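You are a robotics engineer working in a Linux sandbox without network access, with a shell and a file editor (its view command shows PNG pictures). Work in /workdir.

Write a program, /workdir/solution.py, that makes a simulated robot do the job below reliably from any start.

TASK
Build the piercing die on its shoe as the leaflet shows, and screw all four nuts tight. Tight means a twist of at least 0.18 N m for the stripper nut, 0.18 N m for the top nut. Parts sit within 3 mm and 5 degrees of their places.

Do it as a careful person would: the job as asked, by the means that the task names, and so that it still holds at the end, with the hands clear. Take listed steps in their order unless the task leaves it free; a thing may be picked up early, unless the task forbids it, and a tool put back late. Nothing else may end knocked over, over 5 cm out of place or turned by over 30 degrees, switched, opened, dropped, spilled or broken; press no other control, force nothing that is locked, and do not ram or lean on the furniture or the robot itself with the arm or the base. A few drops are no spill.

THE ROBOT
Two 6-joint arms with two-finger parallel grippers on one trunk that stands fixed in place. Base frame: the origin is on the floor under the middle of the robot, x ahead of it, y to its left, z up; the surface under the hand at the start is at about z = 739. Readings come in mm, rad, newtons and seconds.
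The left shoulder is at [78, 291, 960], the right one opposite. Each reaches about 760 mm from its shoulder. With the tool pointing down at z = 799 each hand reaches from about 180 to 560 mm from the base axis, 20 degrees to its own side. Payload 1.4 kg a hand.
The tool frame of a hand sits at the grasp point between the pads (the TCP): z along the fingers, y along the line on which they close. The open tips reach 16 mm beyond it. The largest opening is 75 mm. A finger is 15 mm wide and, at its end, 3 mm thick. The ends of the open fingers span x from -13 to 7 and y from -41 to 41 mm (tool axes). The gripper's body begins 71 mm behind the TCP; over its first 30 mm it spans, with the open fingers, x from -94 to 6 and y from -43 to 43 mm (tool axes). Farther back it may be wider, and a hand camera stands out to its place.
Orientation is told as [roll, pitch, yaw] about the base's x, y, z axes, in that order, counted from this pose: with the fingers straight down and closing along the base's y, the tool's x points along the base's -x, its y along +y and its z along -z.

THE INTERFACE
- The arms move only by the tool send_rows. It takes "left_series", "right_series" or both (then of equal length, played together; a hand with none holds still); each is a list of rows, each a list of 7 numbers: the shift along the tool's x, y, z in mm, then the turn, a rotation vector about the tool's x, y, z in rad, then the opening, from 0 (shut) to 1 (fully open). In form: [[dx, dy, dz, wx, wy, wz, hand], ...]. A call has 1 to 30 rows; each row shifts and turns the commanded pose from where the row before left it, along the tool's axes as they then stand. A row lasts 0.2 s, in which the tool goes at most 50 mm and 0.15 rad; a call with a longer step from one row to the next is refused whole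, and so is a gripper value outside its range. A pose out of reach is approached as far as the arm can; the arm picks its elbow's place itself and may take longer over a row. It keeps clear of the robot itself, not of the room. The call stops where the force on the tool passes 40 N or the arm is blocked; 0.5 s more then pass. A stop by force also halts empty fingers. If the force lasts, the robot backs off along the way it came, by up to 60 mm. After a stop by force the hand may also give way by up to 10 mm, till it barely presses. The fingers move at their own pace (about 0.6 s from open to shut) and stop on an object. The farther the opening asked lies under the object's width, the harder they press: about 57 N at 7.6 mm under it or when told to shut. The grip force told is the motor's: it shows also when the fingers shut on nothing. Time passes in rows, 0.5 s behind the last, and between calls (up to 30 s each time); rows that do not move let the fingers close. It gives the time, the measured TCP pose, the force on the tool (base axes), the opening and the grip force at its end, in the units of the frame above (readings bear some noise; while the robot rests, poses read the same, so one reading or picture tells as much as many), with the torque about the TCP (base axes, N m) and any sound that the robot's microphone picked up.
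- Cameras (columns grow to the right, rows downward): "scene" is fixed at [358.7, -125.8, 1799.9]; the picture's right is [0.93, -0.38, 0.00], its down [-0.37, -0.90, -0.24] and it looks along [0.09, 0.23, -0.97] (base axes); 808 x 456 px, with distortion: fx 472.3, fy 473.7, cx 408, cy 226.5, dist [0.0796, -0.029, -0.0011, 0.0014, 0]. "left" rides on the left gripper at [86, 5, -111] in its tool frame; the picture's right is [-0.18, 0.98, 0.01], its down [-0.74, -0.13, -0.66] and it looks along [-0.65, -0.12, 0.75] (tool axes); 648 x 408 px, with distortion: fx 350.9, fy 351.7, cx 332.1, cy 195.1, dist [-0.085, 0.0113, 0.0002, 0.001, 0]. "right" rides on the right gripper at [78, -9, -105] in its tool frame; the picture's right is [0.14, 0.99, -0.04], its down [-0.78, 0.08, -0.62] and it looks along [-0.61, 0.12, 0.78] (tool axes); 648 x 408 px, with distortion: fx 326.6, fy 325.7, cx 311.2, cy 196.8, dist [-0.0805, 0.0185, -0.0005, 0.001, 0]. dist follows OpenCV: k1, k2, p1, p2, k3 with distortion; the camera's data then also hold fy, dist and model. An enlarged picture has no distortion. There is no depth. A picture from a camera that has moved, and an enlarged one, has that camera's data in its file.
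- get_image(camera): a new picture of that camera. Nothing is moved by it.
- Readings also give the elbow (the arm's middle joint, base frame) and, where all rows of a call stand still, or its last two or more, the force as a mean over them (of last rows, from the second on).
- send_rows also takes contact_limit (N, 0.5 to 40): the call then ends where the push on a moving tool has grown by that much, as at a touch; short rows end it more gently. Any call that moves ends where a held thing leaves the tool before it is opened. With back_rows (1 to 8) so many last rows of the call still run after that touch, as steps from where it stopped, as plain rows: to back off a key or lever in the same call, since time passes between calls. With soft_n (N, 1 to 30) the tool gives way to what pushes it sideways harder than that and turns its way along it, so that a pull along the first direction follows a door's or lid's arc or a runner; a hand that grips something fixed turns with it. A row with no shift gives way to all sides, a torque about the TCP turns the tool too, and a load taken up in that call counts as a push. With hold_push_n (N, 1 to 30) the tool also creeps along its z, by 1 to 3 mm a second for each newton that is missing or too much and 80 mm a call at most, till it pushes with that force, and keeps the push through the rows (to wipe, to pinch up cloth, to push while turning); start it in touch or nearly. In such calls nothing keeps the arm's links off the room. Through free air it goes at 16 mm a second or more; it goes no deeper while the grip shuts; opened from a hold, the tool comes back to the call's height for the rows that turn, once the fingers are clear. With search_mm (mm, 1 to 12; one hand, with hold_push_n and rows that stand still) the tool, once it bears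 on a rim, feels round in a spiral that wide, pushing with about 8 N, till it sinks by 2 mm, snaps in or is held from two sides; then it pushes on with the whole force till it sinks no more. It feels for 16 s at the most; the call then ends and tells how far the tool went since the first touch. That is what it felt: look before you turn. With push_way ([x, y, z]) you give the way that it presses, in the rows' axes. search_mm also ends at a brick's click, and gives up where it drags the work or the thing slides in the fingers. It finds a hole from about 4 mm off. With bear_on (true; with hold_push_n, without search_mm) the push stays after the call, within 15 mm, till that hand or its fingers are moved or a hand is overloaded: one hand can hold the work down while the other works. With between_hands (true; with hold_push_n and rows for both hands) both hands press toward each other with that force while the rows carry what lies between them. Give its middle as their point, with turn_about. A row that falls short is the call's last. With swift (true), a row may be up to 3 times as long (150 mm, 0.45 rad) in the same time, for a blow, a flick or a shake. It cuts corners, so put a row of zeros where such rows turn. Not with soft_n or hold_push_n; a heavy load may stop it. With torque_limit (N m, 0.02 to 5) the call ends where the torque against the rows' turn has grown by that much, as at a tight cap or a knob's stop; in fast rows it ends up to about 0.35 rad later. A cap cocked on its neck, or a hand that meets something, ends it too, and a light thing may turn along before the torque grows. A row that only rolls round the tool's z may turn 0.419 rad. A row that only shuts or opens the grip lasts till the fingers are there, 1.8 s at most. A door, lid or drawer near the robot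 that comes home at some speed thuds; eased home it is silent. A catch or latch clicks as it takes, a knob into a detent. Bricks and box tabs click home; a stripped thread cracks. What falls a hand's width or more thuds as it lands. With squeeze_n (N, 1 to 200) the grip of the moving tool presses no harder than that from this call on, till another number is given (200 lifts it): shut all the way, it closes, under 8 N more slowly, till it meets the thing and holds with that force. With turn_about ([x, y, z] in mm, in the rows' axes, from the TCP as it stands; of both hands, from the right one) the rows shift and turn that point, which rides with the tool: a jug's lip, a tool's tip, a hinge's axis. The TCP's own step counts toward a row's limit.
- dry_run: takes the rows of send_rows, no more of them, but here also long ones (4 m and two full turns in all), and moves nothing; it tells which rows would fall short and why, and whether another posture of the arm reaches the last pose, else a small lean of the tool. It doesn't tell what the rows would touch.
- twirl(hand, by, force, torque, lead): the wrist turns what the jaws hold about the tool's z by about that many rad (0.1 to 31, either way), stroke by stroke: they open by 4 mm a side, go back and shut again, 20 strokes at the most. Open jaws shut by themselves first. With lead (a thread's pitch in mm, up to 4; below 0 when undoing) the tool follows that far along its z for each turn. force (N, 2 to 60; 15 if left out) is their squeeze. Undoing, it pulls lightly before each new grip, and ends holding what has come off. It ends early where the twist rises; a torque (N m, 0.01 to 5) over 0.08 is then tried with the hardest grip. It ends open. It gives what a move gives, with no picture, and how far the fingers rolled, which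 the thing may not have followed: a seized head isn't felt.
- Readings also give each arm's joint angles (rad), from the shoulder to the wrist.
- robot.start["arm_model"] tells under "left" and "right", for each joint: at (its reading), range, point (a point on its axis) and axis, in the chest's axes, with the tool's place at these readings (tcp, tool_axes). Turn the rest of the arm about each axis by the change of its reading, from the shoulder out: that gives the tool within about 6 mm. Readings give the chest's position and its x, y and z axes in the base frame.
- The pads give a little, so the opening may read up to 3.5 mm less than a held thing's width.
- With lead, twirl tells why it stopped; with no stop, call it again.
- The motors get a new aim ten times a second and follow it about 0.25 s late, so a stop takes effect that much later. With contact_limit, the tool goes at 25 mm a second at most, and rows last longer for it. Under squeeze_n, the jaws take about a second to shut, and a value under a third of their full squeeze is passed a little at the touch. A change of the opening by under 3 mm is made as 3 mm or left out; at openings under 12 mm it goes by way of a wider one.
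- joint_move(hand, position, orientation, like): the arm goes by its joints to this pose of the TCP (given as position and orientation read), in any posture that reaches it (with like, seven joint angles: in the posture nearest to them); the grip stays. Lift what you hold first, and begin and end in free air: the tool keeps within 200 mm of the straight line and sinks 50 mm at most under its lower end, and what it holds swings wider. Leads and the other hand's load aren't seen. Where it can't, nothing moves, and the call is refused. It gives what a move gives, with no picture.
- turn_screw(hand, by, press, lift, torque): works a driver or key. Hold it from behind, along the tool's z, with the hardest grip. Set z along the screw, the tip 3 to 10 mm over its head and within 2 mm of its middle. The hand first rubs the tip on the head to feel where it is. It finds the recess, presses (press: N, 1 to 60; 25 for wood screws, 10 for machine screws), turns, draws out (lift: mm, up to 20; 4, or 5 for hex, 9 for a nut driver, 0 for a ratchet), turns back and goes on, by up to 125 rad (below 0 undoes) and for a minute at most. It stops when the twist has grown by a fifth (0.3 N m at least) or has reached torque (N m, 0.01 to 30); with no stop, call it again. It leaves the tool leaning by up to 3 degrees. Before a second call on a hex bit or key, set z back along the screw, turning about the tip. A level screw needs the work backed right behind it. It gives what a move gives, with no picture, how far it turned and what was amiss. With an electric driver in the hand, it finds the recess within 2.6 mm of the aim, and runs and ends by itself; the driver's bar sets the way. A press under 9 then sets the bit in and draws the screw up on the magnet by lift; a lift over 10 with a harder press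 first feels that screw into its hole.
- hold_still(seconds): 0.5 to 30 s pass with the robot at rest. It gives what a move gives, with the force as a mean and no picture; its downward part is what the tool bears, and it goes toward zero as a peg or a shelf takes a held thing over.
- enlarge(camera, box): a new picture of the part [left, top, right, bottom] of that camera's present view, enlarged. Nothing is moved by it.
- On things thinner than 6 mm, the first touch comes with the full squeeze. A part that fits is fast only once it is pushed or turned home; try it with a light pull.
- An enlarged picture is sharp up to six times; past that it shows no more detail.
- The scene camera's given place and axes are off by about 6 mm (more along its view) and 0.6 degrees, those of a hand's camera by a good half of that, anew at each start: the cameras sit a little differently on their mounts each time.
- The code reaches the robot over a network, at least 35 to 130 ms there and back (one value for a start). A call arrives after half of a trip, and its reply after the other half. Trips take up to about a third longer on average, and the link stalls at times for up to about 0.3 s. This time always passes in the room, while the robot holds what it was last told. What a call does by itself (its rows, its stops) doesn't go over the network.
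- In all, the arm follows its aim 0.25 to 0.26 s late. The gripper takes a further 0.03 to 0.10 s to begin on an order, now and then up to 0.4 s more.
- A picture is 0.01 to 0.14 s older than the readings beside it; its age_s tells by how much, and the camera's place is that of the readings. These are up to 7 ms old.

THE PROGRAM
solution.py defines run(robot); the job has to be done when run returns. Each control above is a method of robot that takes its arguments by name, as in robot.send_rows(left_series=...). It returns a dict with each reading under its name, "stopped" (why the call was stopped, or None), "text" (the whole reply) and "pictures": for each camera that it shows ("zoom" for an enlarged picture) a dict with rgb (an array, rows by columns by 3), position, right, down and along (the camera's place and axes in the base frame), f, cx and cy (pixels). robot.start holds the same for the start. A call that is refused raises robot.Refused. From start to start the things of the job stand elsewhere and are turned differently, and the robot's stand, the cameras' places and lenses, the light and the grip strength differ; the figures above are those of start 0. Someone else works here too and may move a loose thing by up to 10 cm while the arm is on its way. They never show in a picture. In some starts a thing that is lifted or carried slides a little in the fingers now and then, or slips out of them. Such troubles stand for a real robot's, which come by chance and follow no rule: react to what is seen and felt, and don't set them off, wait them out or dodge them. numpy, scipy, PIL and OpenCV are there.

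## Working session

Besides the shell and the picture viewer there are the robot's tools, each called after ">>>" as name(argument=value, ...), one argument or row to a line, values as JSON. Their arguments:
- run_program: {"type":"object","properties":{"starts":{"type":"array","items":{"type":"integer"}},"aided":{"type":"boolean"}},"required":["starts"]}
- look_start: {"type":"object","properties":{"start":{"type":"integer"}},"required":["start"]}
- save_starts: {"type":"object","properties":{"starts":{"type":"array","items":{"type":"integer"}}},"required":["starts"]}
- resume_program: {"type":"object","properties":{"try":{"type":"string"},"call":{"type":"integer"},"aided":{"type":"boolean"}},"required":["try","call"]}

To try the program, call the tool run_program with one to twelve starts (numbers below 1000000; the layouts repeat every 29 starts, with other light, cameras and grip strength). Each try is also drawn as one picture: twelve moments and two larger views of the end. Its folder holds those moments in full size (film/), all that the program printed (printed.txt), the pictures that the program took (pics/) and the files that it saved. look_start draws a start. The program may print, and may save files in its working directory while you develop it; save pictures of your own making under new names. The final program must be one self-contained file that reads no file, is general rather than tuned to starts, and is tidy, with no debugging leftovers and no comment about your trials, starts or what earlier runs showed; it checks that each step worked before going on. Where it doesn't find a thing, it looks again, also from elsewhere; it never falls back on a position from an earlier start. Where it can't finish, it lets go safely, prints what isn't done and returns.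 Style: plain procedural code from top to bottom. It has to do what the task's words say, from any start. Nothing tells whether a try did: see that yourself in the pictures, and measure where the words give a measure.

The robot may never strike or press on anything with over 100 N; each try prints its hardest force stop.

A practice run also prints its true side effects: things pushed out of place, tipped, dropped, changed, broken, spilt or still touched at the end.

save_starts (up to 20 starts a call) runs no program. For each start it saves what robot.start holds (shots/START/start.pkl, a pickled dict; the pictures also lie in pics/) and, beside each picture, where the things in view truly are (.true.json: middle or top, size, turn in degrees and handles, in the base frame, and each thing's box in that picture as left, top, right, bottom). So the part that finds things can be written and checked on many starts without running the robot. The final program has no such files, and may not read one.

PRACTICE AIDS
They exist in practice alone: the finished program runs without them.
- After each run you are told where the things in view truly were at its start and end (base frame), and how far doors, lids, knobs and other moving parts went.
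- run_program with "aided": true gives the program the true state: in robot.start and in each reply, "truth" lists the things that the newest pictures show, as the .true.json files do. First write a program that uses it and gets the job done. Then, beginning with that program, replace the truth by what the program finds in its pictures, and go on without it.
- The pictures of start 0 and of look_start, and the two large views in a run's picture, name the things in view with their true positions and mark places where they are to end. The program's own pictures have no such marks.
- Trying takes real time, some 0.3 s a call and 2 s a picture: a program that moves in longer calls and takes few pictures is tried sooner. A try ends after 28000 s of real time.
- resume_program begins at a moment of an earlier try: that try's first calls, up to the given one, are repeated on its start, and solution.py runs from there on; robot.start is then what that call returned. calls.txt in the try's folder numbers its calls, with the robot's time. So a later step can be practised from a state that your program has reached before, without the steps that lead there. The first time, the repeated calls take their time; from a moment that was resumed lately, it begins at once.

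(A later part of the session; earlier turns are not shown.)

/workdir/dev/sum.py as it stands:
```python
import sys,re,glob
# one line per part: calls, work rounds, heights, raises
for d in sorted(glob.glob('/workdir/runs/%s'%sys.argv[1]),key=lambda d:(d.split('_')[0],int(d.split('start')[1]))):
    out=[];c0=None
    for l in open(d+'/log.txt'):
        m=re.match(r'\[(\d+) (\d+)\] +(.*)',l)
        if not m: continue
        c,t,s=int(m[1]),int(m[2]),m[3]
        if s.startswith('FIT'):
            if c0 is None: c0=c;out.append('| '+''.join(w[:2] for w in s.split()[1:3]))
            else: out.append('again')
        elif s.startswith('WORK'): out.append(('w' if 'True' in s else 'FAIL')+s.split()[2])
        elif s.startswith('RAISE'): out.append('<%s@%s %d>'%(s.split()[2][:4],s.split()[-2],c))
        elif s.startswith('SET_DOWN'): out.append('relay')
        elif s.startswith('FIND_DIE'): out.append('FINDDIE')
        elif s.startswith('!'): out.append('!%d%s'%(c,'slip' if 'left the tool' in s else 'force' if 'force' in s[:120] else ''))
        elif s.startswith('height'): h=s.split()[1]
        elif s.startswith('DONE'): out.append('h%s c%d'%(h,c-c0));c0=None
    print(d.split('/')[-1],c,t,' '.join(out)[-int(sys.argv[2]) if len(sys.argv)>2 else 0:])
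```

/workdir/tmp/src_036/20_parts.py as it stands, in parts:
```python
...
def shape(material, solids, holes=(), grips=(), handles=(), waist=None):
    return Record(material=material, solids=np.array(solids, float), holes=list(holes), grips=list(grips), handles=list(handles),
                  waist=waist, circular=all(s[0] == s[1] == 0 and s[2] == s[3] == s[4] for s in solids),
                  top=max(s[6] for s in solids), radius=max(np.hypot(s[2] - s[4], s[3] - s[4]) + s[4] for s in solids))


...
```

>>> run_program(
  starts=[2,4,6,7,8,10,11,13,14,15,17,19],
  aided=true,
)

```text
start 2: the program ran to its end; ended at 777 s after 608 calls; force stops 1, the hardest at 41 N; side effects: ds spring is still touched; picture: runs/036_start2/film.png
truly, at the start (base frame, mm): die shoe middle [484.0, -43.0, 765.0], turned -85.0 degrees; stripper plate middle [516.0, 104.0, 759.0], turned -65.0 degrees; punch plate middle [644.0, -89.0, 757.0], turned -72.0 degrees; backing plate middle [340.0, -462.0, 750.0], turned -102.0 degrees; die button middle [543.0, -256.0, 748.0], turned 100.0 degrees; strip guide middle [413.0, 167.0, 745.0], turned 28.0 degrees; guide pillar middle [628.0, 111.0, 797.0], turned 141.0 degrees; die spring middle [555.0, -112.0, 766.0], turned -20.0 degrees; headed punch middle [475.0, -323.0, 779.0], turned 3.0 degrees; die button middle [347.0, 163.0, 748.0], turned 55.0 degrees; strip guide middle [386.0, -127.0, 745.0], turned 115.0 degrees; guide pillar middle [628.0, 54.0, 797.0], turned 132.0 degrees; die spring middle [497.0, -198.0, 766.0], turned -63.0 degrees; headed punch middle [478.0, -376.0, 779.0], turned -53.0 degrees; stripper nut middle [348.0, 56.0, 747.0], turned -143.0 degrees; top nut middle [331.0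, -288.0, 747.0], turned 66.0 degrees
truly, at the end (base frame, mm): die shoe middle [482.0, -39.0, 765.0], turned -83.0 degrees; stripper plate middle [483.0, -39.0, 778.0], turned -83.0 degrees; punch plate middle [644.0, -89.0, 757.0], turned -72.0 degrees; backing plate middle [340.0, -462.0, 750.0], turned -102.0 degrees; die button middle [543.0, -256.0, 748.0], turned 100.0 degrees; strip guide middle [478.0, -1.0, 768.0], turned -83.0 degrees; guide pillar middle [490.0, -108.0, 792.0], turned 119.0 degrees; die spring middle [474.0, 33.0, 883.0], turned 26.0 degrees; headed punch middle [475.0, -323.0, 779.0], turned 3.0 degrees; die button middle [347.0, 163.0, 748.0], turned 55.0 degrees; strip guide middle [487.0, -76.0, 768.0], turned 97.0 degrees; guide pillar middle [474.0, 31.0, 792.0], turned 82.0 degrees; die spring middle [490.0, -108.0, 789.0], turned -136.0 degrees; headed punch middle [478.0, -376.0, 779.0], turned -53.0 degrees; stripper nut middle [348.0, 56.0, 747.0], turned -143.0 degrees; top nut middle [331.0, -288.0, 747.0], turned 66.0 degrees
EXC RuntimeError: dev time limit

start 4: the program ran to its end; ended at 910 s after 762 calls; force stops 0; side effects: none; picture: runs/036_start4/film.png
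truly, at the start (base frame, mm): die shoe middle [427.0, 42.0, 755.0], turned 96.0 degrees; stripper plate middle [328.0, -196.0, 750.0], turned 60.0 degrees; punch plate middle [523.0, 45.0, 748.0], turned 94.0 degrees; backing plate middle [384.0, 267.0, 741.0], turned -107.0 degrees; die button middle [444.0, -175.0, 739.0], turned 21.0 degrees; strip guide middle [314.0, 115.0, 737.0], turned 12.0 degrees; guide pillar middle [586.0, 318.0, 784.0], turned 145.0 degrees; die spring middle [526.0, 491.0, 756.0], turned 158.0 degrees; headed punch middle [545.0, -127.0, 768.0], turned -109.0 degrees; die button middle [406.0, -117.0, 739.0], turned -174.0 degrees; strip guide middle [484.0, 347.0, 737.0], turned -67.0 degrees; guide pillar middle [585.0, 265.0, 784.0], turned 51.0 degrees; die spring middle [634.0, 78.0, 756.0], turned 178.0 degrees; headed punch middle [544.0, -176.0, 768.0], turned -78.0 degrees; stripper nut middle [517.0, 193.0, 738.0], turned 101.0 degrees; top nut middle [262.0, 275.0, 738.0], turned -151.0 degrees
truly, at the end (base frame, mm): die shoe middle [427.0, 42.0, 755.0], turned 96.0 degrees; stripper plate middle [428.0, 42.0, 767.0], turned 96.0 degrees; punch plate middle [303.0, 130.0, 748.0], turned -92.0 degrees; backing plate middle [384.0, 267.0, 741.0], turned -107.0 degrees; die button middle [444.0, -175.0, 739.0], turned 21.0 degrees; strip guide middle [423.0, 77.0, 758.0], turned -84.0 degrees; guide pillar middle [420.0, 106.0, 780.0], turned 74.0 degrees; die spring middle [433.0, -23.0, 777.0], turned 105.0 degrees; headed punch middle [545.0, -127.0, 768.0], turned -109.0 degrees; die button middle [406.0, -117.0, 739.0], turned -174.0 degrees; strip guide middle [431.0, 6.0, 758.0], turned -84.0 degrees; guide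 pillar middle [434.0, -23.0, 780.0], turned -11.0 degrees; die spring middle [420.0, 106.0, 777.0], turned 163.0 degrees; headed punch middle [544.0, -176.0, 768.0], turned -78.0 degrees; stripper nut middle [517.0, 193.0, 738.0], turned 101.0 degrees; top nut middle [262.0, 275.0, 738.0], turned -151.0 degrees
Stopped because the punch plate does not go onto its place. Not fitted: 2 x die button, 2 x stripper nut, 1 x punch plate, 2 x headed punch, 1 x backing plate, 2 x top nut.

start 6: the program ran to its end; ended at 1082 s after 466 calls; force stops 0; side effects: none; picture: runs/036_start6/film.png
truly, at the start (base frame, mm): die shoe middle [447.0, 16.0, 760.0], turned -90.0 degrees; stripper plate middle [265.0, -49.0, 756.0], turned 81.0 degrees; punch plate middle [560.0, 66.0, 753.0], turned 107.0 degrees; backing plate middle [432.0, 226.0, 746.0], turned -53.0 degrees; die button middle [268.0, -210.0, 744.0], turned 76.0 degrees; strip guide middle [459.0, 369.0, 742.0], turned 139.0 degrees; guide pillar middle [524.0, 296.0, 788.0], turned 133.0 degrees; die spring middle [591.0, 188.0, 761.0], turned -136.0 degrees; headed punch middle [575.0, -152.0, 772.0], turned 37.0 degrees; die button middle [385.0, -282.0, 744.0], turned 174.0 degrees; strip guide middle [343.0, 126.0, 742.0], turned 94.0 degrees; guide pillar middle [542.0, 248.0, 788.0], turned -56.0 degrees; die spring middle [491.0, -153.0, 761.0], turned 145.0 degrees; headed punch middle [577.0, -200.0, 772.0], turned -178.0 degrees; stripper nut middle [385.0, 24.0, 744.0], turned 21.0 degrees; top nut middle [407.0, -147.0, 744.0], turned -77.0 degrees
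truly, at the end (base frame, mm): die shoe middle [447.0, 16.0, 760.0], turned -90.0 degrees; stripper plate middle [265.0, -49.0, 756.0], turned 81.0 degrees; punch plate middle [560.0, 66.0, 753.0], turned 107.0 degrees; backing plate middle [432.0, 226.0, 746.0], turned -53.0 degrees; die button middle [268.0, -210.0, 744.0], turned 76.0 degrees; strip guide middle [459.0, 369.0, 742.0], turned 139.0 degrees; guide pillar middle [524.0, 296.0, 788.0], turned 133.0 degrees; die spring middle [591.0, 188.0, 761.0], turned -136.0 degrees; headed punch middle [575.0, -152.0, 772.0], turned 37.0 degrees; die button middle [385.0, -282.0, 744.0], turned 174.0 degrees; strip guide middle [447.0, 50.0, 763.0], turned 91.0 degrees; guide pillar middle [542.0, 248.0, 788.0], turned -56.0 degrees; die spring middle [491.0, -153.0, 761.0], turned 145.0 degrees; headed punch middle [577.0, -200.0, 772.0], turned -178.0 degrees; stripper nut middle [385.0, 24.0, 744.0], turned 21.0 degrees; top nut middle [407.0, -147.0, 744.0], turned -77.0 degrees
Stopped because a strip guide is not to be found. Not fitted: 2 x die button, 1 x strip guide, 1 x stripper plate, 2 x stripper nut, 2 x guide pillar, 2 x die spring, 1 x punch plate, 2 x headed punch, 1 x backing plate, 2 x top nut.

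start 7: the program ran to its end; ended at 1146 s after 828 calls; force stops 0; side effects: none; picture: runs/036_start7/film.png
truly, at the start (base frame, mm): die shoe middle [418.0, 79.0, 760.0], turned 173.0 degrees; stripper plate middle [411.0, 193.0, 755.0], turned -73.0 degrees; punch plate middle [536.0, 138.0, 753.0], turned 106.0 degrees; backing plate middle [423.0, -136.0, 746.0], turned 48.0 degrees; die button middle [356.0, -14.0, 744.0], turned -29.0 degrees; strip guide middle [307.0, 212.0, 742.0], turned -45.0 degrees; guide pillar middle [556.0, 409.0, 788.0], turned -98.0 degrees; die spring middle [306.0, 377.0, 761.0], turned 24.0 degrees; headed punch middle [536.0, -92.0, 772.0], turned -174.0 degrees; die button middle [333.0, -180.0, 744.0], turned -94.0 degrees; strip guide middle [274.0, 318.0, 742.0], turned 74.0 degrees; guide pillar middle [577.0, 362.0, 788.0], turned 148.0 degrees; die spring middle [292.0, -123.0, 761.0], turned 122.0 degrees; headed punch middle [552.0, -137.0, 772.0], turned 166.0 degrees; stripper nut middle [294.0, 66.0, 743.0], turned -1.0 degrees; top nut middle [236.0, 515.0, 743.0], turned 79.0 degrees
truly, at the end (base frame, mm): die shoe middle [418.0, 79.0, 760.0], turned 173.0 degrees; stripper plate middle [419.0, 79.0, 772.0], turned -7.0 degrees; punch plate middle [392.0, -61.0, 753.0], turned -151.0 degrees; backing plate middle [425.0, -139.0, 746.0], turned 43.0 degrees; die button middle [356.0, -14.0, 744.0], turned -29.0 degrees; guide pillar middle [481.0, 72.0, 784.0], turned -124.0 degrees; die spring middle [357.0, 86.0, 782.0], turned 57.0 degrees; headed punch middle [536.0, -92.0, 772.0], turned -174.0 degrees; die button middle [333.0, -180.0, 744.0], turned -94.0 degrees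; strip guide middle [384.0, 83.0, 763.0], turned -6.0 degrees; guide pillar middle [356.0, 86.0, 784.0], turned 97.0 degrees; die spring middle [480.0, 71.0, 782.0], turned 66.0 degrees; headed punch middle [552.0, -137.0, 772.0], turned 166.0 degrees; stripper nut middle [294.0, 66.0, 743.0], turned -1.0 degrees; top nut middle [236.0, 515.0, 743.0], turned 79.0 degrees; stripper nut middle [266.0, 167.0, 743.0], turned 121.0 degrees
Stopped because the punch plate does not go onto its place. Not fitted: 2 x die button, 2 x stripper nut, 1 x punch plate, 2 x headed punch, 1 x backing plate, 2 x top nut.

start 8: the program ran to its end; ended at 768 s after 608 calls; force stops 0; side effects: ds pillar is still touched; picture: runs/036_start8/film.png
truly, at the start (base frame, mm): die shoe middle [471.0, 46.0, 772.0], turned -95.0 degrees; stripper plate middle [405.0, -132.0, 768.0], turned -152.0 degrees; punch plate middle [613.0, 174.0, 765.0], turned -108.0 degrees; backing plate middle [462.0, 226.0, 758.0], turned -96.0 degrees; die button middle [381.0, 102.0, 756.0], turned -77.0 degrees; strip guide middle [325.0, 161.0, 754.0], turned -147.0 degrees; guide pillar middle [592.0, 368.0, 801.0], turned -112.0 degrees; die spring middle [340.0, 104.0, 773.0], turned -59.0 degrees; headed punch middle [523.0, -135.0, 785.0], turned -86.0 degrees; die button middle [321.0, -141.0, 756.0], turned 124.0 degrees; strip guide middle [382.0, 197.0, 754.0], turned -110.0 degrees; guide pillar middle [616.0, 321.0, 801.0], turned 174.0 degrees; die spring middle [587.0, 9.0, 773.0], turned 117.0 degrees; headed punch middle [547.0, -178.0, 785.0], turned -14.0 degrees; stripper nut middle [352.0, 420.0, 755.0], turned -89.0 degrees; top nut middle [375.0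, 318.0, 755.0], turned -99.0 degrees
truly, at the end (base frame, mm): die shoe middle [487.0, 15.0, 772.0], turned -80.0 degrees; stripper plate middle [486.0, 15.0, 784.0], turned -80.0 degrees; punch plate middle [627.0, 164.0, 765.0], turned -110.0 degrees; backing plate middle [462.0, 226.0, 758.0], turned -96.0 degrees; die button middle [381.0, 102.0, 756.0], turned -77.0 degrees; strip guide middle [493.0, -20.0, 775.0], turned -80.0 degrees; guide pillar middle [476.0, 78.0, 797.0], turned -51.0 degrees; die spring middle [340.0, 104.0, 773.0], turned -59.0 degrees; headed punch middle [523.0, -135.0, 785.0], turned -86.0 degrees; die button middle [321.0, -141.0, 756.0], turned 124.0 degrees; strip guide middle [481.0, 49.0, 775.0], turned 100.0 degrees; guide pillar middle [497.0, -48.0, 797.0], turned 110.0 degrees; die spring middle [590.0, 7.0, 773.0], turned 114.0 degrees; headed punch middle [547.0, -178.0, 785.0], turned -14.0 degrees; stripper nut middle [352.0, 420.0, 755.0], turned -89.0 degrees; top nut middle [375.0, 318.0, 755.0], turned -99.0 degrees
EXC RuntimeError: dev time limit

start 10: the program ran to its end; ended at 1322 s after 788 calls; force stops 0; side effects: none; picture: runs/036_start10/film.png
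truly, at the start (base frame, mm): die shoe middle [493.0, -117.0, 756.0], turned -93.0 degrees; stripper plate middle [497.0, 59.0, 752.0], turned -79.0 degrees; punch plate middle [597.0, -107.0, 749.0], turned -100.0 degrees; backing plate middle [346.0, -283.0, 741.0], turned -75.0 degrees; die button middle [422.0, -435.0, 739.0], turned 125.0 degrees; strip guide middle [532.0, -261.0, 737.0], turned -166.0 degrees; guide pillar middle [619.0, 146.0, 786.0], turned 83.0 degrees; die spring middle [682.0, 104.0, 757.0], turned -6.0 degrees; headed punch middle [554.0, -392.0, 769.0], turned -23.0 degrees; die button middle [381.0, 1.0, 739.0], turned -75.0 degrees; strip guide middle [428.0, 79.0, 737.0], turned 41.0 degrees; guide pillar middle [604.0, 93.0, 786.0], turned 173.0 degrees; die spring middle [335.0, -53.0, 757.0], turned 175.0 degrees; headed punch middle [526.0, -435.0, 769.0], turned -116.0 degrees; stripper nut middle [401.0, -119.0, 738.0], turned -154.0 degrees; top nut middle [421.0, 210.0, 738.0], turned 165.0 degrees
truly, at the end (base frame, mm): die shoe middle [494.0, -118.0, 756.0], turned -93.0 degrees; stripper plate middle [494.0, -118.0, 769.0], turned 87.0 degrees; punch plate middle [597.0, -107.0, 749.0], turned -100.0 degrees; backing plate middle [346.0, -283.0, 741.0], turned -75.0 degrees; die button middle [422.0, -435.0, 739.0], turned 125.0 degrees; strip guide middle [496.0, -82.0, 759.0], turned -93.0 degrees; guide pillar middle [497.0, -51.0, 782.0], turned 55.0 degrees; die spring middle [559.0, 81.0, 759.0], turned -159.0 degrees; headed punch middle [554.0, -392.0, 769.0], turned -23.0 degrees; die button middle [381.0, 1.0, 739.0], turned -75.0 degrees; strip guide middle [493.0, -155.0, 759.0], turned 88.0 degrees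; guide pillar middle [491.0, -185.0, 782.0], turned 25.0 degrees; die spring middle [497.0, -51.0, 779.0], turned 124.0 degrees; headed punch middle [526.0, -435.0, 769.0], turned -116.0 degrees; stripper nut middle [401.0, -119.0, 738.0], turned -154.0 degrees; top nut middle [421.0, 210.0, 738.0], turned 165.0 degrees
Stopped because a die spring is not to be found. Not fitted: 2 x die button, 2 x stripper nut, 1 x die spring, 1 x punch plate, 2 x headed punch, 1 x backing plate, 2 x top nut.

start 11: the program ran to its end; ended at 994 s after 645 calls; force stops 0; side effects: none; picture: runs/036_start11/film.png
truly, at the start (base frame, mm): die shoe middle [354.0, 18.0, 762.0], turned -69.0 degrees; stripper plate middle [376.0, -310.0, 758.0], turned 145.0 degrees; punch plate middle [470.0, 79.0, 755.0], turned -93.0 degrees; backing plate middle [407.0, 269.0, 748.0], turned -111.0 degrees; die button middle [521.0, -102.0, 746.0], turned -157.0 degrees; strip guide middle [294.0, 229.0, 743.0], turned 174.0 degrees; guide pillar middle [494.0, 262.0, 792.0], turned -132.0 degrees; die spring middle [333.0, 281.0, 763.0], turned -122.0 degrees; headed punch middle [508.0, -166.0, 775.0], turned -179.0 degrees; die button middle [296.0, -228.0, 746.0], turned -44.0 degrees; strip guide middle [251.0, -79.0, 743.0], turned 19.0 degrees; guide pillar middle [497.0, 208.0, 792.0], turned 9.0 degrees; die spring middle [630.0, -259.0, 763.0], turned 161.0 degrees; headed punch middle [523.0, -214.0, 775.0], turned 117.0 degrees; stripper nut middle [333.0, 224.0, 745.0], turned -71.0 degrees; top nut middle [515.0, -321.0, 745.0], turned 162.0 degrees
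truly, at the end (base frame, mm): die shoe middle [354.0, 18.0, 762.0], turned -69.0 degrees; stripper plate middle [354.0, 19.0, 775.0], turned -69.0 degrees; punch plate middle [470.0, 79.0, 755.0], turned -93.0 degrees; backing plate middle [407.0, 269.0, 748.0], turned -111.0 degrees; die button middle [521.0, -102.0, 746.0], turned -157.0 degrees; strip guide middle [341.0, 52.0, 765.0], turned -69.0 degrees; guide pillar middle [378.0, -44.0, 788.0], turned 21.0 degrees; die spring middle [378.0, -44.0, 785.0], turned 168.0 degrees; headed punch middle [508.0, -166.0, 775.0], turned -179.0 degrees; die button middle [296.0, -228.0, 746.0], turned -44.0 degrees; guide pillar middle [330.0, 80.0, 788.0], turned -135.0 degrees; die spring middle [249.0, 18.0, 750.0], turned 126.0 degrees; headed punch middle [523.0, -214.0, 775.0], turned 117.0 degrees; stripper nut middle [333.0, 224.0, 745.0], turned -71.0 degrees; top nut middle [515.0, -321.0, 745.0], turned 162.0 degrees; stripper nut middle [349.0, -112.0, 745.0], turned -38.0 degrees
Stopped because a fallen die spring cannot be stood up. Not fitted: 2 x die button, 2 x stripper nut, 1 x die spring, 1 x punch plate, 2 x headed punch, 1 x backing plate, 2 x top nut.

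start 13: the program ran to its end; ended at 665 s after 452 calls; force stops 0; side effects: none; picture: runs/036_start13/film.png
truly, at the start (base frame, mm): die shoe middle [451.0, -37.0, 765.0], turned -64.0 degrees; stripper plate middle [456.0, 174.0, 760.0], turned 84.0 degrees; punch plate middle [560.0, 9.0, 758.0], turned 109.0 degrees; backing plate middle [285.0, 60.0, 750.0], turned 152.0 degrees; die button middle [418.0, -196.0, 748.0], turned -101.0 degrees; strip guide middle [423.0, 283.0, 745.0], turned 47.0 degrees; guide pillar middle [568.0, 218.0, 797.0], turned -24.0 degrees; die spring middle [337.0, 134.0, 766.0], turned -82.0 degrees; headed punch middle [556.0, -238.0, 780.0], turned 74.0 degrees; die button middle [311.0, 256.0, 748.0], turned 36.0 degrees; strip guide middle [373.0, -323.0, 745.0], turned 102.0 degrees; guide pillar middle [575.0, 160.0, 797.0], turned -179.0 degrees; die spring middle [266.0, -388.0, 766.0], turned 165.0 degrees; headed punch middle [549.0, -292.0, 780.0], turned 124.0 degrees; stripper nut middle [349.0, 87.0, 747.0], turned -140.0 degrees; top nut middle [352.0, 211.0, 747.0], turned -133.0 degrees
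truly, at the end (base frame, mm): die shoe middle [451.0, -38.0, 765.0], turned -64.0 degrees; stripper plate middle [451.0, -37.0, 779.0], turned 116.0 degrees; punch plate middle [560.0, 9.0, 758.0], turned 109.0 degrees; backing plate middle [285.0, 60.0, 750.0], turned 152.0 degrees; die button middle [418.0, -196.0, 748.0], turned -101.0 degrees; strip guide middle [434.0, -3.0, 769.0], turned -64.0 degrees; guide pillar middle [483.0, -101.0, 793.0], turned 97.0 degrees; die spring middle [287.0, 146.0, 753.0], turned -91.0 degrees; headed punch middle [556.0, -238.0, 780.0], turned 74.0 degrees; die button middle [311.0, 256.0, 748.0], turned 36.0 degrees; strip guide middle [469.0, -72.0, 769.0], turned 116.0 degrees; guide pillar middle [420.0, 26.0, 793.0], turned 132.0 degrees; die spring middle [484.0, -102.0, 790.0], turned 22.0 degrees; headed punch middle [549.0, -292.0, 780.0], turned 124.0 degrees; stripper nut middle [349.0, 87.0, 747.0], turned -140.0 degrees; top nut middle [352.0, 211.0, 747.0], turned -133.0 degrees
EXC

start 14: the program ran to its end; ended at 909 s after 723 calls; force stops 0; side effects: none; picture: runs/036_start14/film.png
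truly, at the start (base frame, mm): die shoe middle [501.0, -41.0, 763.0], turned -101.0 degrees; stripper plate middle [424.0, 56.0, 760.0], turned -88.0 degrees; punch plate middle [617.0, -40.0, 756.0], turned 107.0 degrees; backing plate middle [385.0, -228.0, 749.0], turned -53.0 degrees; die button middle [434.0, 339.0, 747.0], turned -150.0 degrees; strip guide middle [327.0, 251.0, 745.0], turned 24.0 degrees; guide pillar middle [638.0, 181.0, 792.0], turned -91.0 degrees; die spring middle [412.0, 190.0, 764.0], turned -53.0 degrees; headed punch middle [616.0, -200.0, 776.0], turned 177.0 degrees; die button middle [322.0, -19.0, 747.0], turned -102.0 degrees; strip guide middle [560.0, 232.0, 745.0], turned -131.0 degrees; guide pillar middle [656.0, 132.0, 792.0], turned -155.0 degrees; die spring middle [501.0, -330.0, 764.0], turned 138.0 degrees; headed punch middle [604.0, -246.0, 776.0], turned -140.0 degrees; stripper nut middle [460.0, -365.0, 747.0], turned 98.0 degrees; top nut middle [389.0, -82.0, 747.0], turned -124.0 degrees
truly, at the end (base frame, mm): die shoe middle [501.0, -41.0, 763.0], turned -101.0 degrees; stripper plate middle [502.0, -42.0, 775.0], turned -101.0 degrees; punch plate middle [341.0, 123.0, 756.0], turned 91.0 degrees; backing plate middle [385.0, -228.0, 749.0], turned -53.0 degrees; die button middle [434.0, 339.0, 747.0], turned -150.0 degrees; strip guide middle [508.0, -8.0, 766.0], turned 79.0 degrees; guide pillar middle [513.0, 21.0, 788.0], turned -138.0 degrees; die spring middle [514.0, 21.0, 785.0], turned -124.0 degrees; headed punch middle [616.0, -200.0, 776.0], turned 177.0 degrees; die button middle [322.0, -19.0, 747.0], turned -102.0 degrees; strip guide middle [495.0, -76.0, 766.0], turned -101.0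 degrees; guide pillar middle [490.0, -104.0, 788.0], turned 175.0 degrees; die spring middle [489.0, -103.0, 785.0], turned -13.0 degrees; headed punch middle [604.0, -246.0, 776.0], turned -140.0 degrees; stripper nut middle [460.0, -365.0, 747.0], turned 98.0 degrees; top nut middle [389.0, -82.0, 747.0], turned -124.0 degrees
Stopped because the punch plate does not go onto its place. Not fitted: 2 x die button, 2 x stripper nut, 1 x punch plate, 2 x headed punch, 1 x backing plate, 2 x top nut.

start 15: the program ran to its end; ended at 1713 s after 915 calls; force stops 0; side effects: ds spring is still touched; picture: runs/036_start15/film.png
truly, at the start (base frame, mm): die shoe middle [456.0, 64.0, 756.0], turned -69.0 degrees; stripper plate middle [383.0, -244.0, 752.0], turned 180.0 degrees; punch plate middle [627.0, 121.0, 749.0], turned -76.0 degrees; backing plate middle [407.0, 318.0, 743.0], turned 59.0 degrees; die button middle [376.0, 373.0, 741.0], turned 88.0 degrees; strip guide middle [341.0, -50.0, 738.0], turned -88.0 degrees; guide pillar middle [552.0, 290.0, 784.0], turned 159.0 degrees; die spring middle [490.0, 189.0, 757.0], turned 30.0 degrees; headed punch middle [628.0, -59.0, 768.0], turned 146.0 degrees; die button middle [317.0, 334.0, 741.0], turned 83.0 degrees; strip guide middle [429.0, -51.0, 738.0], turned -58.0 degrees; guide pillar middle [576.0, 246.0, 784.0], turned 43.0 degrees; die spring middle [464.0, -121.0, 757.0], turned 32.0 degrees; headed punch middle [624.0, -105.0, 768.0], turned -117.0 degrees; stripper nut middle [549.0, 64.0, 740.0], turned 113.0 degrees; top nut middle [508.0, -121.0, 740.0], turned 99.0 degrees
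truly, at the end (base frame, mm): die shoe middle [456.0, 64.0, 756.0], turned -69.0 degrees; stripper plate middle [457.0, 64.0, 768.0], turned 111.0 degrees; punch plate middle [627.0, 121.0, 749.0], turned -76.0 degrees; backing plate middle [407.0, 318.0, 743.0], turned 59.0 degrees; strip guide middle [468.0, 32.0, 759.0], turned -69.0 degrees; guide pillar middle [478.0, 6.0, 780.0], turned 122.0 degrees; die spring middle [478.0, 6.0, 777.0], turned 67.0 degrees; headed punch middle [619.0, -54.0, 768.0], turned 147.0 degrees; strip guide middle [445.0, 95.0, 759.0], turned -69.0 degrees; guide pillar middle [435.0, 121.0, 780.0], turned -25.0 degrees; die spring middle [435.0, 122.0, 777.0], turned -166.0 degrees; headed punch middle [611.0, -100.0, 768.0], turned -123.0 degrees; stripper nut middle [549.0, 64.0, 740.0], turned 113.0 degrees; top nut middle [508.0, -121.0, 740.0], turned 99.0 degrees; stripper nut middle [385.0, 457.0, 740.0], turned -68.0 degrees; top nut middle [320.0, 47.0, 740.0], turned 153.0 degrees
EXC RuntimeError: dev time limit

start 17: the program ran to its end; ended at 737 s after 500 calls; force stops 0; side effects: none; picture: runs/036_start17/film.png
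truly, at the start (base frame, mm): die shoe middle [566.0, -8.0, 757.0], turned 86.0 degrees; stripper plate middle [419.0, -225.0, 754.0], turned -7.0 degrees; punch plate middle [649.0, -75.0, 750.0], turned -96.0 degrees; backing plate middle [575.0, 169.0, 743.0], turned -63.0 degrees; die button middle [345.0, 112.0, 741.0], turned -92.0 degrees; strip guide middle [428.0, 204.0, 739.0], turned -156.0 degrees; guide pillar middle [676.0, 218.0, 788.0], turned 57.0 degrees; die spring middle [517.0, 230.0, 758.0], turned 76.0 degrees; headed punch middle [616.0, -234.0, 771.0], turned -144.0 degrees; die button middle [533.0, -137.0, 741.0], turned -97.0 degrees; strip guide middle [514.0, -260.0, 739.0], turned 178.0 degrees; guide pillar middle [666.0, 165.0, 788.0], turned 70.0 degrees; die spring middle [336.0, -147.0, 758.0], turned -145.0 degrees; headed punch middle [612.0, -284.0, 771.0], turned -66.0 degrees; stripper nut middle [470.0, 344.0, 740.0], turned 89.0 degrees; top nut middle [401.0, 132.0, 740.0], turned 130.0 degrees
truly, at the end (base frame, mm): die shoe middle [568.0, -12.0, 757.0], turned 85.0 degrees; stripper plate middle [568.0, -12.0, 770.0], turned 85.0 degrees; punch plate middle [649.0, -75.0, 750.0], turned -96.0 degrees; backing plate middle [575.0, 169.0, 743.0], turned -63.0 degrees; die button middle [345.0, 112.0, 741.0], turned -92.0 degrees; strip guide middle [572.0, 25.0, 761.0], turned -95.0 degrees; guide pillar middle [562.0, -78.0, 784.0], turned 33.0 degrees; die spring middle [575.0, 55.0, 781.0], turned -50.0 degrees; headed punch middle [616.0, -234.0, 771.0], turned -144.0 degrees; die button middle [533.0, -137.0, 741.0], turned -97.0 degrees; strip guide middle [565.0, -48.0, 761.0], turned -95.0 degrees;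 guide pillar middle [574.0, 55.0, 784.0], turned 59.0 degrees; die spring middle [373.0, -46.0, 746.0], turned 103.0 degrees; headed punch middle [612.0, -284.0, 771.0], turned -66.0 degrees; stripper nut middle [470.0, 344.0, 740.0], turned 89.0 degrees; top nut middle [401.0, 132.0, 740.0], turned 130.0 degrees
EXC

start 19: the program ran to its end; ended at 687 s after 479 calls; force stops 0; side effects: none; picture: runs/036_start19/film.png
truly, at the start (base frame, mm): die shoe middle [283.0, 177.0, 761.0], turned -28.0 degrees; stripper plate middle [411.0, 302.0, 757.0], turned -80.0 degrees; punch plate middle [472.0, 158.0, 754.0], turned -148.0 degrees; backing plate middle [319.0, -274.0, 748.0], turned 29.0 degrees; die button middle [350.0, 308.0, 746.0], turned -84.0 degrees; strip guide middle [364.0, -159.0, 743.0], turned 178.0 degrees; guide pillar middle [477.0, 365.0, 789.0], turned -69.0 degrees; die spring middle [222.0, 355.0, 762.0], turned -125.0 degrees; headed punch middle [481.0, -12.0, 774.0], turned -99.0 degrees; die button middle [470.0, 50.0, 746.0], turned -94.0 degrees; strip guide middle [568.0, 278.0, 743.0], turned -87.0 degrees; guide pillar middle [494.0, 317.0, 789.0], turned -167.0 degrees; die spring middle [433.0, -277.0, 762.0], turned -176.0 degrees; headed punch middle [491.0, -58.0, 774.0], turned 149.0 degrees; stripper nut middle [485.0, -225.0, 745.0], turned -44.0 degrees; top nut middle [202.0, 313.0, 745.0], turned 122.0 degrees
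truly, at the end (base frame, mm): die shoe middle [283.0, 177.0, 761.0], turned -28.0 degrees; stripper plate middle [283.0, 177.0, 773.0], turned -28.0 degrees; punch plate middle [472.0, 158.0, 754.0], turned -148.0 degrees; backing plate middle [319.0, -274.0, 748.0], turned 29.0 degrees; die button middle [354.0, 315.0, 746.0], turned -84.0 degrees; strip guide middle [313.0, 161.0, 764.0], turned 153.0 degrees; guide pillar middle [338.0, 148.0, 785.0], turned 3.0 degrees; die spring middle [343.0, 200.0, 750.0], turned -101.0 degrees; headed punch middle [481.0, -12.0, 774.0], turned -99.0 degrees; die button middle [470.0, 50.0, 746.0], turned -94.0 degrees; strip guide middle [253.0, 193.0, 764.0], turned 152.0 degrees; guide pillar middle [228.0, 206.0, 785.0], turned 47.0 degrees; die spring middle [433.0, -277.0, 762.0], turned -176.0 degrees; headed punch middle [491.0, -58.0, 774.0], turned 149.0 degrees; stripper nut middle [485.0, -225.0, 745.0], turned -44.0 degrees; top nut middle [202.0, 313.0, 745.0], turned 122.0 degrees
Stopped because a fallen die spring cannot be stood up. Not fitted: 2 x die button, 2 x stripper nut, 2 x die spring, 1 x punch plate, 2 x headed punch, 1 x backing plate, 2 x top nut.
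```

```bash
cd /workdir; python3 dev/sum.py '036*'; tail -qn1 runs/036*/log.txt
```

```text
036_start2 609 777 FINDDIE | stgu w16 h-0.3 c35 | stgu !187slip <Miss@play 187> again w13 h0.01 c49 | stpl <Unfi@grip_part 234> again w13 h0.12 c46 | gupi w28 h0.29 c48 | gupi FAIL81 !489force !490 !491 !494 !497 !500 !501 !502 !503 !506 !507 !510 !513 !514 !517 !518 !519 !522 !525 !528 !529 !530 !533 !534 w116 !537 !538 !539 !540 h2.13 c225 | disp !543 !544 <Miss@locate 545> !547 !549 again !551 !553 !555 !557 !558 !560 !563 !566 !567 !570 !571 !574 !575 !578 !579 !580 !581 !582 !583 !584 !585 !586 w26 !589 !590 !591 !592 h0.64 c52 | disp !595 !597 !599 !601 !602 !604 !607
036_start4 762 910 FINDDIE | stgu <Miss@locate 107> again w18 h-0.05 c46 | stgu w12 h0.26 c31 | stpl w11 h0.47 c32 | gupi w19 h0.57 c43 | gupi w25 h0.47 c45 | disp <Miss@locate 304> again w36 h-1.59 c63 | disp w90 h-2.17 c109 | pupl <Unfi@miss_of 494> <Unfi@miss_of 504> <Unfi@miss_of 514> <Unfi@insert 514> relay again <Unfi@miss_of 540> <Unfi@miss_of 550> <Unfi@miss_of 560> <Unfi@insert 560> relay again <Unfi@miss_of 588> <Unfi@miss_of 598> <Unfi@miss_of 608> <Unfi@insert 608> relay again <Unfi@miss_of 635> <Unfi@miss_of 645> <Unfi@miss_of 655> <Unfi@insert 655> relay again <Unfi@miss_of 683> <Unfi@miss_of 693> <Unfi@miss_of 703> <Unfi@insert 703> relay again <Unfi@miss_of 732> <Unfi@miss_of 742> <Unfi@miss_of 752> <Unfi@insert 752> relay
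036_start6 466 1082 | stgu w16 h-0.07 c34 <Unfi@seek 220> <Unfi@seek 269> <Unfi@seek 318> <Unfi@seek 367> <Unfi@seek 416> <Unfi@seek 465>
036_start7 828 1146 FINDDIE | stgu w13 h0.08 c31 | stgu w15 h0.06 c33 | stpl w14 h0.74 c40 | gupi w11 h0.57 c30 | gupi w15 h0.98 c35 | disp <Miss@locate 312> !328 again relay <Miss@choose_grasp 377> again w20 FINDDIE <Unfi@inspect 426> again w7 h-1.48 c140 | disp <Miss@locate 453> again relay <Miss@choose_grasp 494> again w16 h0.01 c86 | pupl <Unfi@miss_of 556> <Unfi@miss_of 566> <Unfi@miss_of 576> <Unfi@insert 576> relay again <Unfi@miss_of 602> <Unfi@miss_of 612> <Unfi@miss_of 622> <Unfi@insert 622> relay again <Unfi@miss_of 651> <Unfi@miss_of 661> <Unfi@miss_of 671> <Unfi@insert 671> relay again <Unfi@miss_of 700> <Unfi@miss_of 710> <Unfi@miss_of 720> <Unfi@insert 720> relay again <Unfi@miss_of 749> <Unfi@miss_of 759> <Unfi@miss_of 769> <Unfi@insert 769> relay again <Unfi@miss_of 797> <Unfi@miss_of 807> <Unfi@miss_of 817> <Unfi@insert 817> relay
036_start8 609 768 | stgu w13 h0.15 c31 | stgu w12 h-0.42 c31 | stpl w13 h0.28 c34 | gupi FAIL72 FAIL63 FAIL63 <Unfi@insert 457> relay again <Miss@locate 467> again relay <Miss@choose_grasp 503> again w19 h1.08 c316 | gupi <Unfi@miss_of 570> w32
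036_start10 788 1322 | stgu w12 h0.25 c36 | stgu w15 h-0.01 c37 | stpl relay w11 h-0.17 c58 | gupi w37 h0.38 c60 | gupi w23 FINDDIE <Miss@height_on_axis 377> <Miss@height_on_axis 378> again w25 h0.18 c99 | disp w27 h-2.39 c46 | disp <Miss@locate 480> !492 <Unfi@seek 541> <Unfi@seek 596> <Unfi@seek 659> <Unfi@seek 724> <Unfi@seek 787>
036_start11 645 994 FINDDIE | stgu w13 h-0.36 c33 | stgu w12 h-0.96 c31 | stpl w11 h0.1 c32 | gupi w30 h1.85 c52 | gupi w11 h1.01 c31 | disp <Miss@locate 394> again <Miss@locate 401> again <Miss@locate 408> again <Miss@locate 415> again <Miss@locate 424> again <Miss@locate 431> again <Miss@locate 438> again <Miss@locate 445> again <Miss@locate 452> again <Miss@locate 459> again <Miss@locate 466> again w66 h-0.24 c164 | disp <Miss@locate 563> !595 again <Miss@locate 606> !640 again <Unfi@choose_grasp 644> again <Unfi@choose_grasp 644> again <Unfi@choose_grasp 644> again <Unfi@choose_grasp 644> again <Unfi@choose_grasp 644>
036_start13 452 665 <Unfi@travel 6> | stgu w12 h0.23 c31 | stgu w12 h-0.2 c35 | stpl w11 h-1.5 c35 | gupi w34 FINDDIE <Unfi@inspect 263> again w11 h-0.42 c90 | gupi w26 h0.26 c47 | disp <Miss@locate 345> again w17 h1.38 c46 | disp <Miss@locate 391> again <Miss@locate 400>
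036_start14 723 909 | stgu w15 h0.2 c34 | stgu w13 h0.09 c33 | stpl w12 h0.33 c35 | gupi w11 h0.41 c32 | gupi w12 h0.39 c31 | disp w67 h0.23 c87 | disp <Miss@locate 358> again <Miss@locate 365> again w17 h0.13 c50 | pupl relay <Unfi@miss_of 447> <Unfi@miss_of 457> <Unfi@miss_of 467> <Unfi@insert 467> relay again <Unfi@miss_of 495> <Unfi@miss_of 505> <Unfi@miss_of 515> <Unfi@insert 515> relay again <Unfi@miss_of 550> <Unfi@miss_of 560> <Unfi@miss_of 570> <Unfi@insert 570> relay again <Unfi@miss_of 596> <Unfi@miss_of 606> <Unfi@miss_of 616> <Unfi@insert 616> relay again <Unfi@miss_of 644> <Unfi@miss_of 654> <Unfi@miss_of 664> <Unfi@insert 664> relay again <Unfi@miss_of 693> <Unfi@miss_of 703> <Unfi@miss_of 713> <Unfi@insert 713> relay
036_start15 916 1713 | stgu w15 h-0.32 c34 | stgu w12 h-0.06 c30 | stpl w12 h0.28 c35 | gupi w16 h0.62 c37 | gupi w19 h0.07 c38 | disp w69 h-2.13 c88 | disp <Miss@locate 403> again <Miss@locate 414> again <Miss@locate 424> !431slip again relay !463slip <Miss@play 463> again relay <Miss@choose_grasp 525> again <Miss@locate 540> again <Miss@locate 563> again <Miss@locate 576> again <Miss@locate 623> again <Miss@locate 636> again <Miss@locate 649> again <Miss@locate 662> again <Miss@locate 677> again <Miss@locate 694> again <Miss@locate 753> again relay <Miss@choose_grasp 792> again <Miss@locate 811> again relay <Miss@choose_grasp 853> again
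036_start17 500 737 | stgu w13 h0.26 c31 | stgu w13 h0.07 c32 | stpl w38 h-0.39 c58 | gupi <Unfi@miss_of 262> <Unfi@miss_of 288> w14 h0.62 c89 | gupi w13 h2.28 c36 | disp <Miss@locate 353> again relay <Miss@choose_grasp 422> again w26 h1.69 c128 | disp <Miss@locate 482> !490
036_start19 479 687 | stgu w16 h0.11 c35 | stgu w14 h-0.23 c35 | stpl w14 h-0.34 c34 | gupi w18 <Unfi@inspect 276> again w50 h1.36 c101 | gupi w15 h1.31 c32 | disp <Miss@locate 374> again <Miss@locate 389> again <Miss@locate 404> again <Miss@locate 419> again <Miss@locate 426> again <Miss@locate 435> !457 again <Unfi@choose_grasp 478> again <Unfi@choose_grasp 478> again <Unfi@choose_grasp 478> again <Unfi@choose_grasp 478>
[788 1322] end cpu 250.99 wall 2393.28 MB 227
[645 994] end cpu 179.87 wall 1873.78 MB 231
[452 665] end cpu 84.93 wall 1421.92 MB 199
[723 909] end cpu 60.25 wall 1973.09 MB 210
[916 1713] end cpu 321.51 wall 3003.49 MB 264
[500 737] end cpu 91.87 wall 1832.2 MB 236
[479 687] end cpu 129.81 wall 1469.5 MB 235
[609 777] end cpu 76.1 wall 3000.26 MB 229
[762 910] end cpu 58.5 wall 2387.02 MB 209
[466 1082] end cpu 466.35 wall 1377.34 MB 285
[828 1146] end cpu 138.63 wall 2141.8 MB 246
[609 768] end cpu 86.0 wall 3002.03 MB 162
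```

```bash
cd /workdir; for s in 13 17; do tail -14 runs/036_start$s/log.txt | grep -E "File|rror" | cut -c1-150 | tail -4; done; grep -h "  !" runs/036_start2/log.txt | sed -n '1,3p' | cut -c1-420; for s in 7 10 11 17 19; do grep -h -B3 "  !" runs/036_start$s/log.txt | head -4 | cut -c1-150; done
```

```text
  File "/workdir/tmp/src_036/55_survey.py", line 130, in proposals
  File "/workdir/tmp/src_036/55_survey.py", line 86, in match_post
  File "/workdir/tmp/src_036/40_vision.py", line 34, in sample
cv2.error: OpenCV(4.12.0) /io/opencv/modules/imgproc/src/imgwarp.cpp:1703: error: (-215:Assertion failed) !_map1.empty() in function 'remap'
  File "/workdir/tmp/src_036/55_survey.py", line 130, in proposals
  File "/workdir/tmp/src_036/55_survey.py", line 86, in match_post
  File "/workdir/tmp/src_036/40_vision.py", line 34, in sample
cv2.error: OpenCV(4.12.0) /io/opencv/modules/imgproc/src/imgwarp.cpp:1703: error: (-215:Assertion failed) !_map1.empty() in function 'remap'
[187 307]   ! send_rows stopped in row 9 (left hand): the held thing left the tool; the commanded pose is now the measured one {'stopped in row 9 (left hand)': 'the held thing left the tool; the commanded pose is now the measured one'}
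[489 628]   ! send_rows stopped in row 4 (left hand): the force on the tool passed its limit at 41 N (the readings are from after the stop); the commanded pose is now the measured one {'stops so far': '1, the hardest at 41 N', 'stopped in row 4 (left hand)': 'the force on the tool passed its limit at 41 N (the readings are from after the stop); the commanded pose is now the measured one'}
[490 630]   ! send_rows None {'stops so far': '1, the hardest at 41 N'}
[325 449] lying [] 152
[326 453]    travel left (372,349,898 y-0 t5) miss [-0.8  0.3  0.3  0.2 -0.1 -0.2]
[327 453] lying [] 153
[328 456]   ! send_rows None {'heard': 'thud'}
[489 647] lying [] 237
[490 651]    travel left (513,99,887 y-10 t15) miss [ 0.8 -2.2  0.2  0.  -0.2  0.1]
[491 651] lying [] 238
[492 657]   ! send_rows None {'heard': 'thud'}
[593 856]    travel right (304,-105,897 y70 t0) miss [ 1.4  1.1 -0.1  0.3 -0.1 -0.1]
[594 856] cand die spring (386,-50,14.1 y0 l3) w7 s1.000 (384,-52,20.7 y0 l2) w1 s1.000
[594 856] lying [] 335
[595 863]   ! send_rows None {'heard': 'thud'}
[488 701]    travel right (368,-42,889 y20 t5) miss [-0.2  0.4 -2.   0.  -0.1  0.2]
[489 701] cand die spring (589,69,26.4 y25 l89) w43 s1.000 (669,107,12.2 y-155 l89) w22 s1.000 (580,65,14.1 y-0 l2) w3 s1.000
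[489 701] lying ['die spring(669,107,12.2 y-155 l89)'] 262
[490 707]   ! send_rows None {'heard': 'thud'}
[455 624]    travel left (323,291,905 y10 t5) miss [-0.4 -0.3  0.3  0.   0.1 -0.2]
[456 624] cand die spring (382,297,15.1 y-0 l2) w1 s1.000 (391,298,-0.0 y-0 l2) w1 s1.000
[456 624] lying [] 235
[457 629]   ! send_rows None {'heard': 'thud'}
```

```bash
cd /workdir && for s in 4 7 10 11 13 14 15 17 19; do grep -h -B1 "RAISE grip_part Missing die spring" runs/036_start$s/log.txt | grep fit | head -2 | cut -c1-110| sed "s/^/$s /"; done
```

```text
4 [304 395]    fit [160] die spring share 0.08 138 d [-0.07 -6.93 -9.07  0.    0.    0.  ]
7 [312 426]    fit [146] die spring share 0.25 138 d [ 0.39  2.04 -1.36  0.    0.    0.  ]
7 [453 663]    fit [241] die spring share 0.32 140 d [-2.53 -0.9  -1.15  0.    0.    0.  ]
10 [480 637]    fit [233] die spring share 0.33 112 d [-1.47 -3.76 -3.17  0.    0.    0.  ]
11 [394 566]    fit [196] die spring share 0.09 139 d [ 2.48  6.26 -8.79  0.    0.    0.  ]
11 [401 580]    fit [201] die spring share 0.03 139 d [ 1.27  3.15 -4.43  0.    0.    0.  ]
13 [345 449]    fit [177] die spring share 0.26 136 d [  2.51  -0.43 -11.25   0.     0.     0.  ]
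13 [391 519]    fit [217] die spring share 0.19 138 d [  4.75   4.79 -10.78   0.     0.     0.  ]
14 [358 464]    fit [207] die spring share 0.19 137 d [ 2.41  1.62 -3.11  0.    0.    0.  ]
14 [365 476]    fit [212] die spring share 0.33 137 d [  1.44  -3.65 -10.21   0.     0.     0.  ]
15 [403 562]    fit [208] die spring share 0.25 141 d [ 2.7  -3.27 -3.51  0.    0.    0.  ]
15 [414 588]    fit [214] die spring share 0.31 140 d [ 2.85 -1.76 -2.71  0.    0.    0.  ]
17 [353 464]    fit [187] die spring share 0.36 140 d [ 0.07 -0.81 -0.74  0.   -0.   -0.  ]
17 [482 687]    fit [259] die spring share 0.36 140 d [-1.9   2.08  0.71 -0.    0.   -0.  ]
19 [374 485]    fit [187] die spring share 0.3 138 d [  5.66  -0.93 -12.3    0.     0.     0.  ]
19 [389 512]    fit [196] die spring share 0.27 138 d [  3.21  -1.78 -11.9    0.     0.     0.  ]
```

```bash
cd /workdir && cat > dev/sh.py <<'E'
import sys,cv2,glob,os,numpy as np
# usage: sh.py cols run id id-id cCALL fFILM run id ...
cols=int(sys.argv[1]);ims=[]
def pics_of(d):
    F=sorted((f for f in glob.glob(d+'/pics/*[a-z].json') if 'true' not in f),key=lambda f:int(os.path.basename(f).split('_')[0]))
    C=[int(l.split()[0]) for l in open(d+'/calls.txt') if l.split()[0].isdigit() and l.split()[3] in('enlarge','get_image')]
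    return dict(zip(C[::-1],F[::-1]))
for a in sys.argv[2:]:
    if 'start' in a: d='/workdir/runs/'+a;continue
    if a[0]=='c': fs=[pics_of(d)[int(a[1:])][:-4]+'png']
    elif a[0]=='f': fs=[sorted(glob.glob(d+'/film/*.png'))[int(a[1:])]]
    else: fs=[f'{d}/dbg/{i:04d}.jpg' for i in range(int(a.split('-')[0]),int(a.split('-')[-1])+1)]
    for f in fs:
        im=cv2.imread(f);W,H=(648,408) if cols<4 else (486,306) if cols<5 else (388,280)
        s=min(W/im.shape[1],H/im.shape[0]);im=cv2.resize(im,None,fx=s,fy=s,interpolation=cv2.INTER_AREA)[:H,:W]
        if a[0]=='c': im=(255*(im/255.)**.7).astype(np.uint8)
        ims.append(np.pad(im,((0,H-im.shape[0]),(0,W-im.shape[1]),(0,0))))
while len(ims)%cols: ims.append(ims[0]*0)
cv2.imwrite('/workdir/tmp/a.png',np.vstack([np.hstack(ims[i:i+cols]) for i in range(0,len(ims),cols)]))
E
awk -F'[][ ]' '$2>=308 && $2<=312' runs/036_start7/log.txt | cut -c1-120; python3 dev/sh.py 5 036_start4 160 036_start7 146 036_start11 196 036_start13 177 036_start17 187  036_start4 c304 036_start7 c312 036_start11 c394 036_start13 c345 036_start17 c353
```

```text
[308 418]    height 0.98 142
[308 418] DONE guide pillar -66 wall 768
[308 418] CHECKPOINT 6 call 308
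[308 418] FIT die spring 66
[308 418] GRIP die spring(287,385,-0.0 y-0 l0) left cost 0.88 take (287,385,776 y70 t0) give (467,74,797 y74 t0)
[309 424]    travel left (287,385,827 y70 t0) miss [ 0.5 -0.2  2.4 -0.2 -0.1 -0.6]
[310 424]    fit [143] die spring share 0.37 137 d [-1.59  4.1  -7.39  0.    0.    0.  ]
[310 424]    fit [144] die spring share 0.38 138 d [-1.43  4.44 -8.15  0.    0.    0.  ]
[310 424]    fit [145] die spring share 0.38 138 d [-1.44  4.41 -8.1   0.    0.    0.  ]
[311 426]    steer 1 [-0.6  0.3 -1.8  0.1  0.   0.2]
[312 426]    fit [146] die spring share 0.25 138 d [ 0.39  2.04 -1.36  0.    0.    0.  ]
[312 426] RAISE grip_part Missing die spring at locate 61
```

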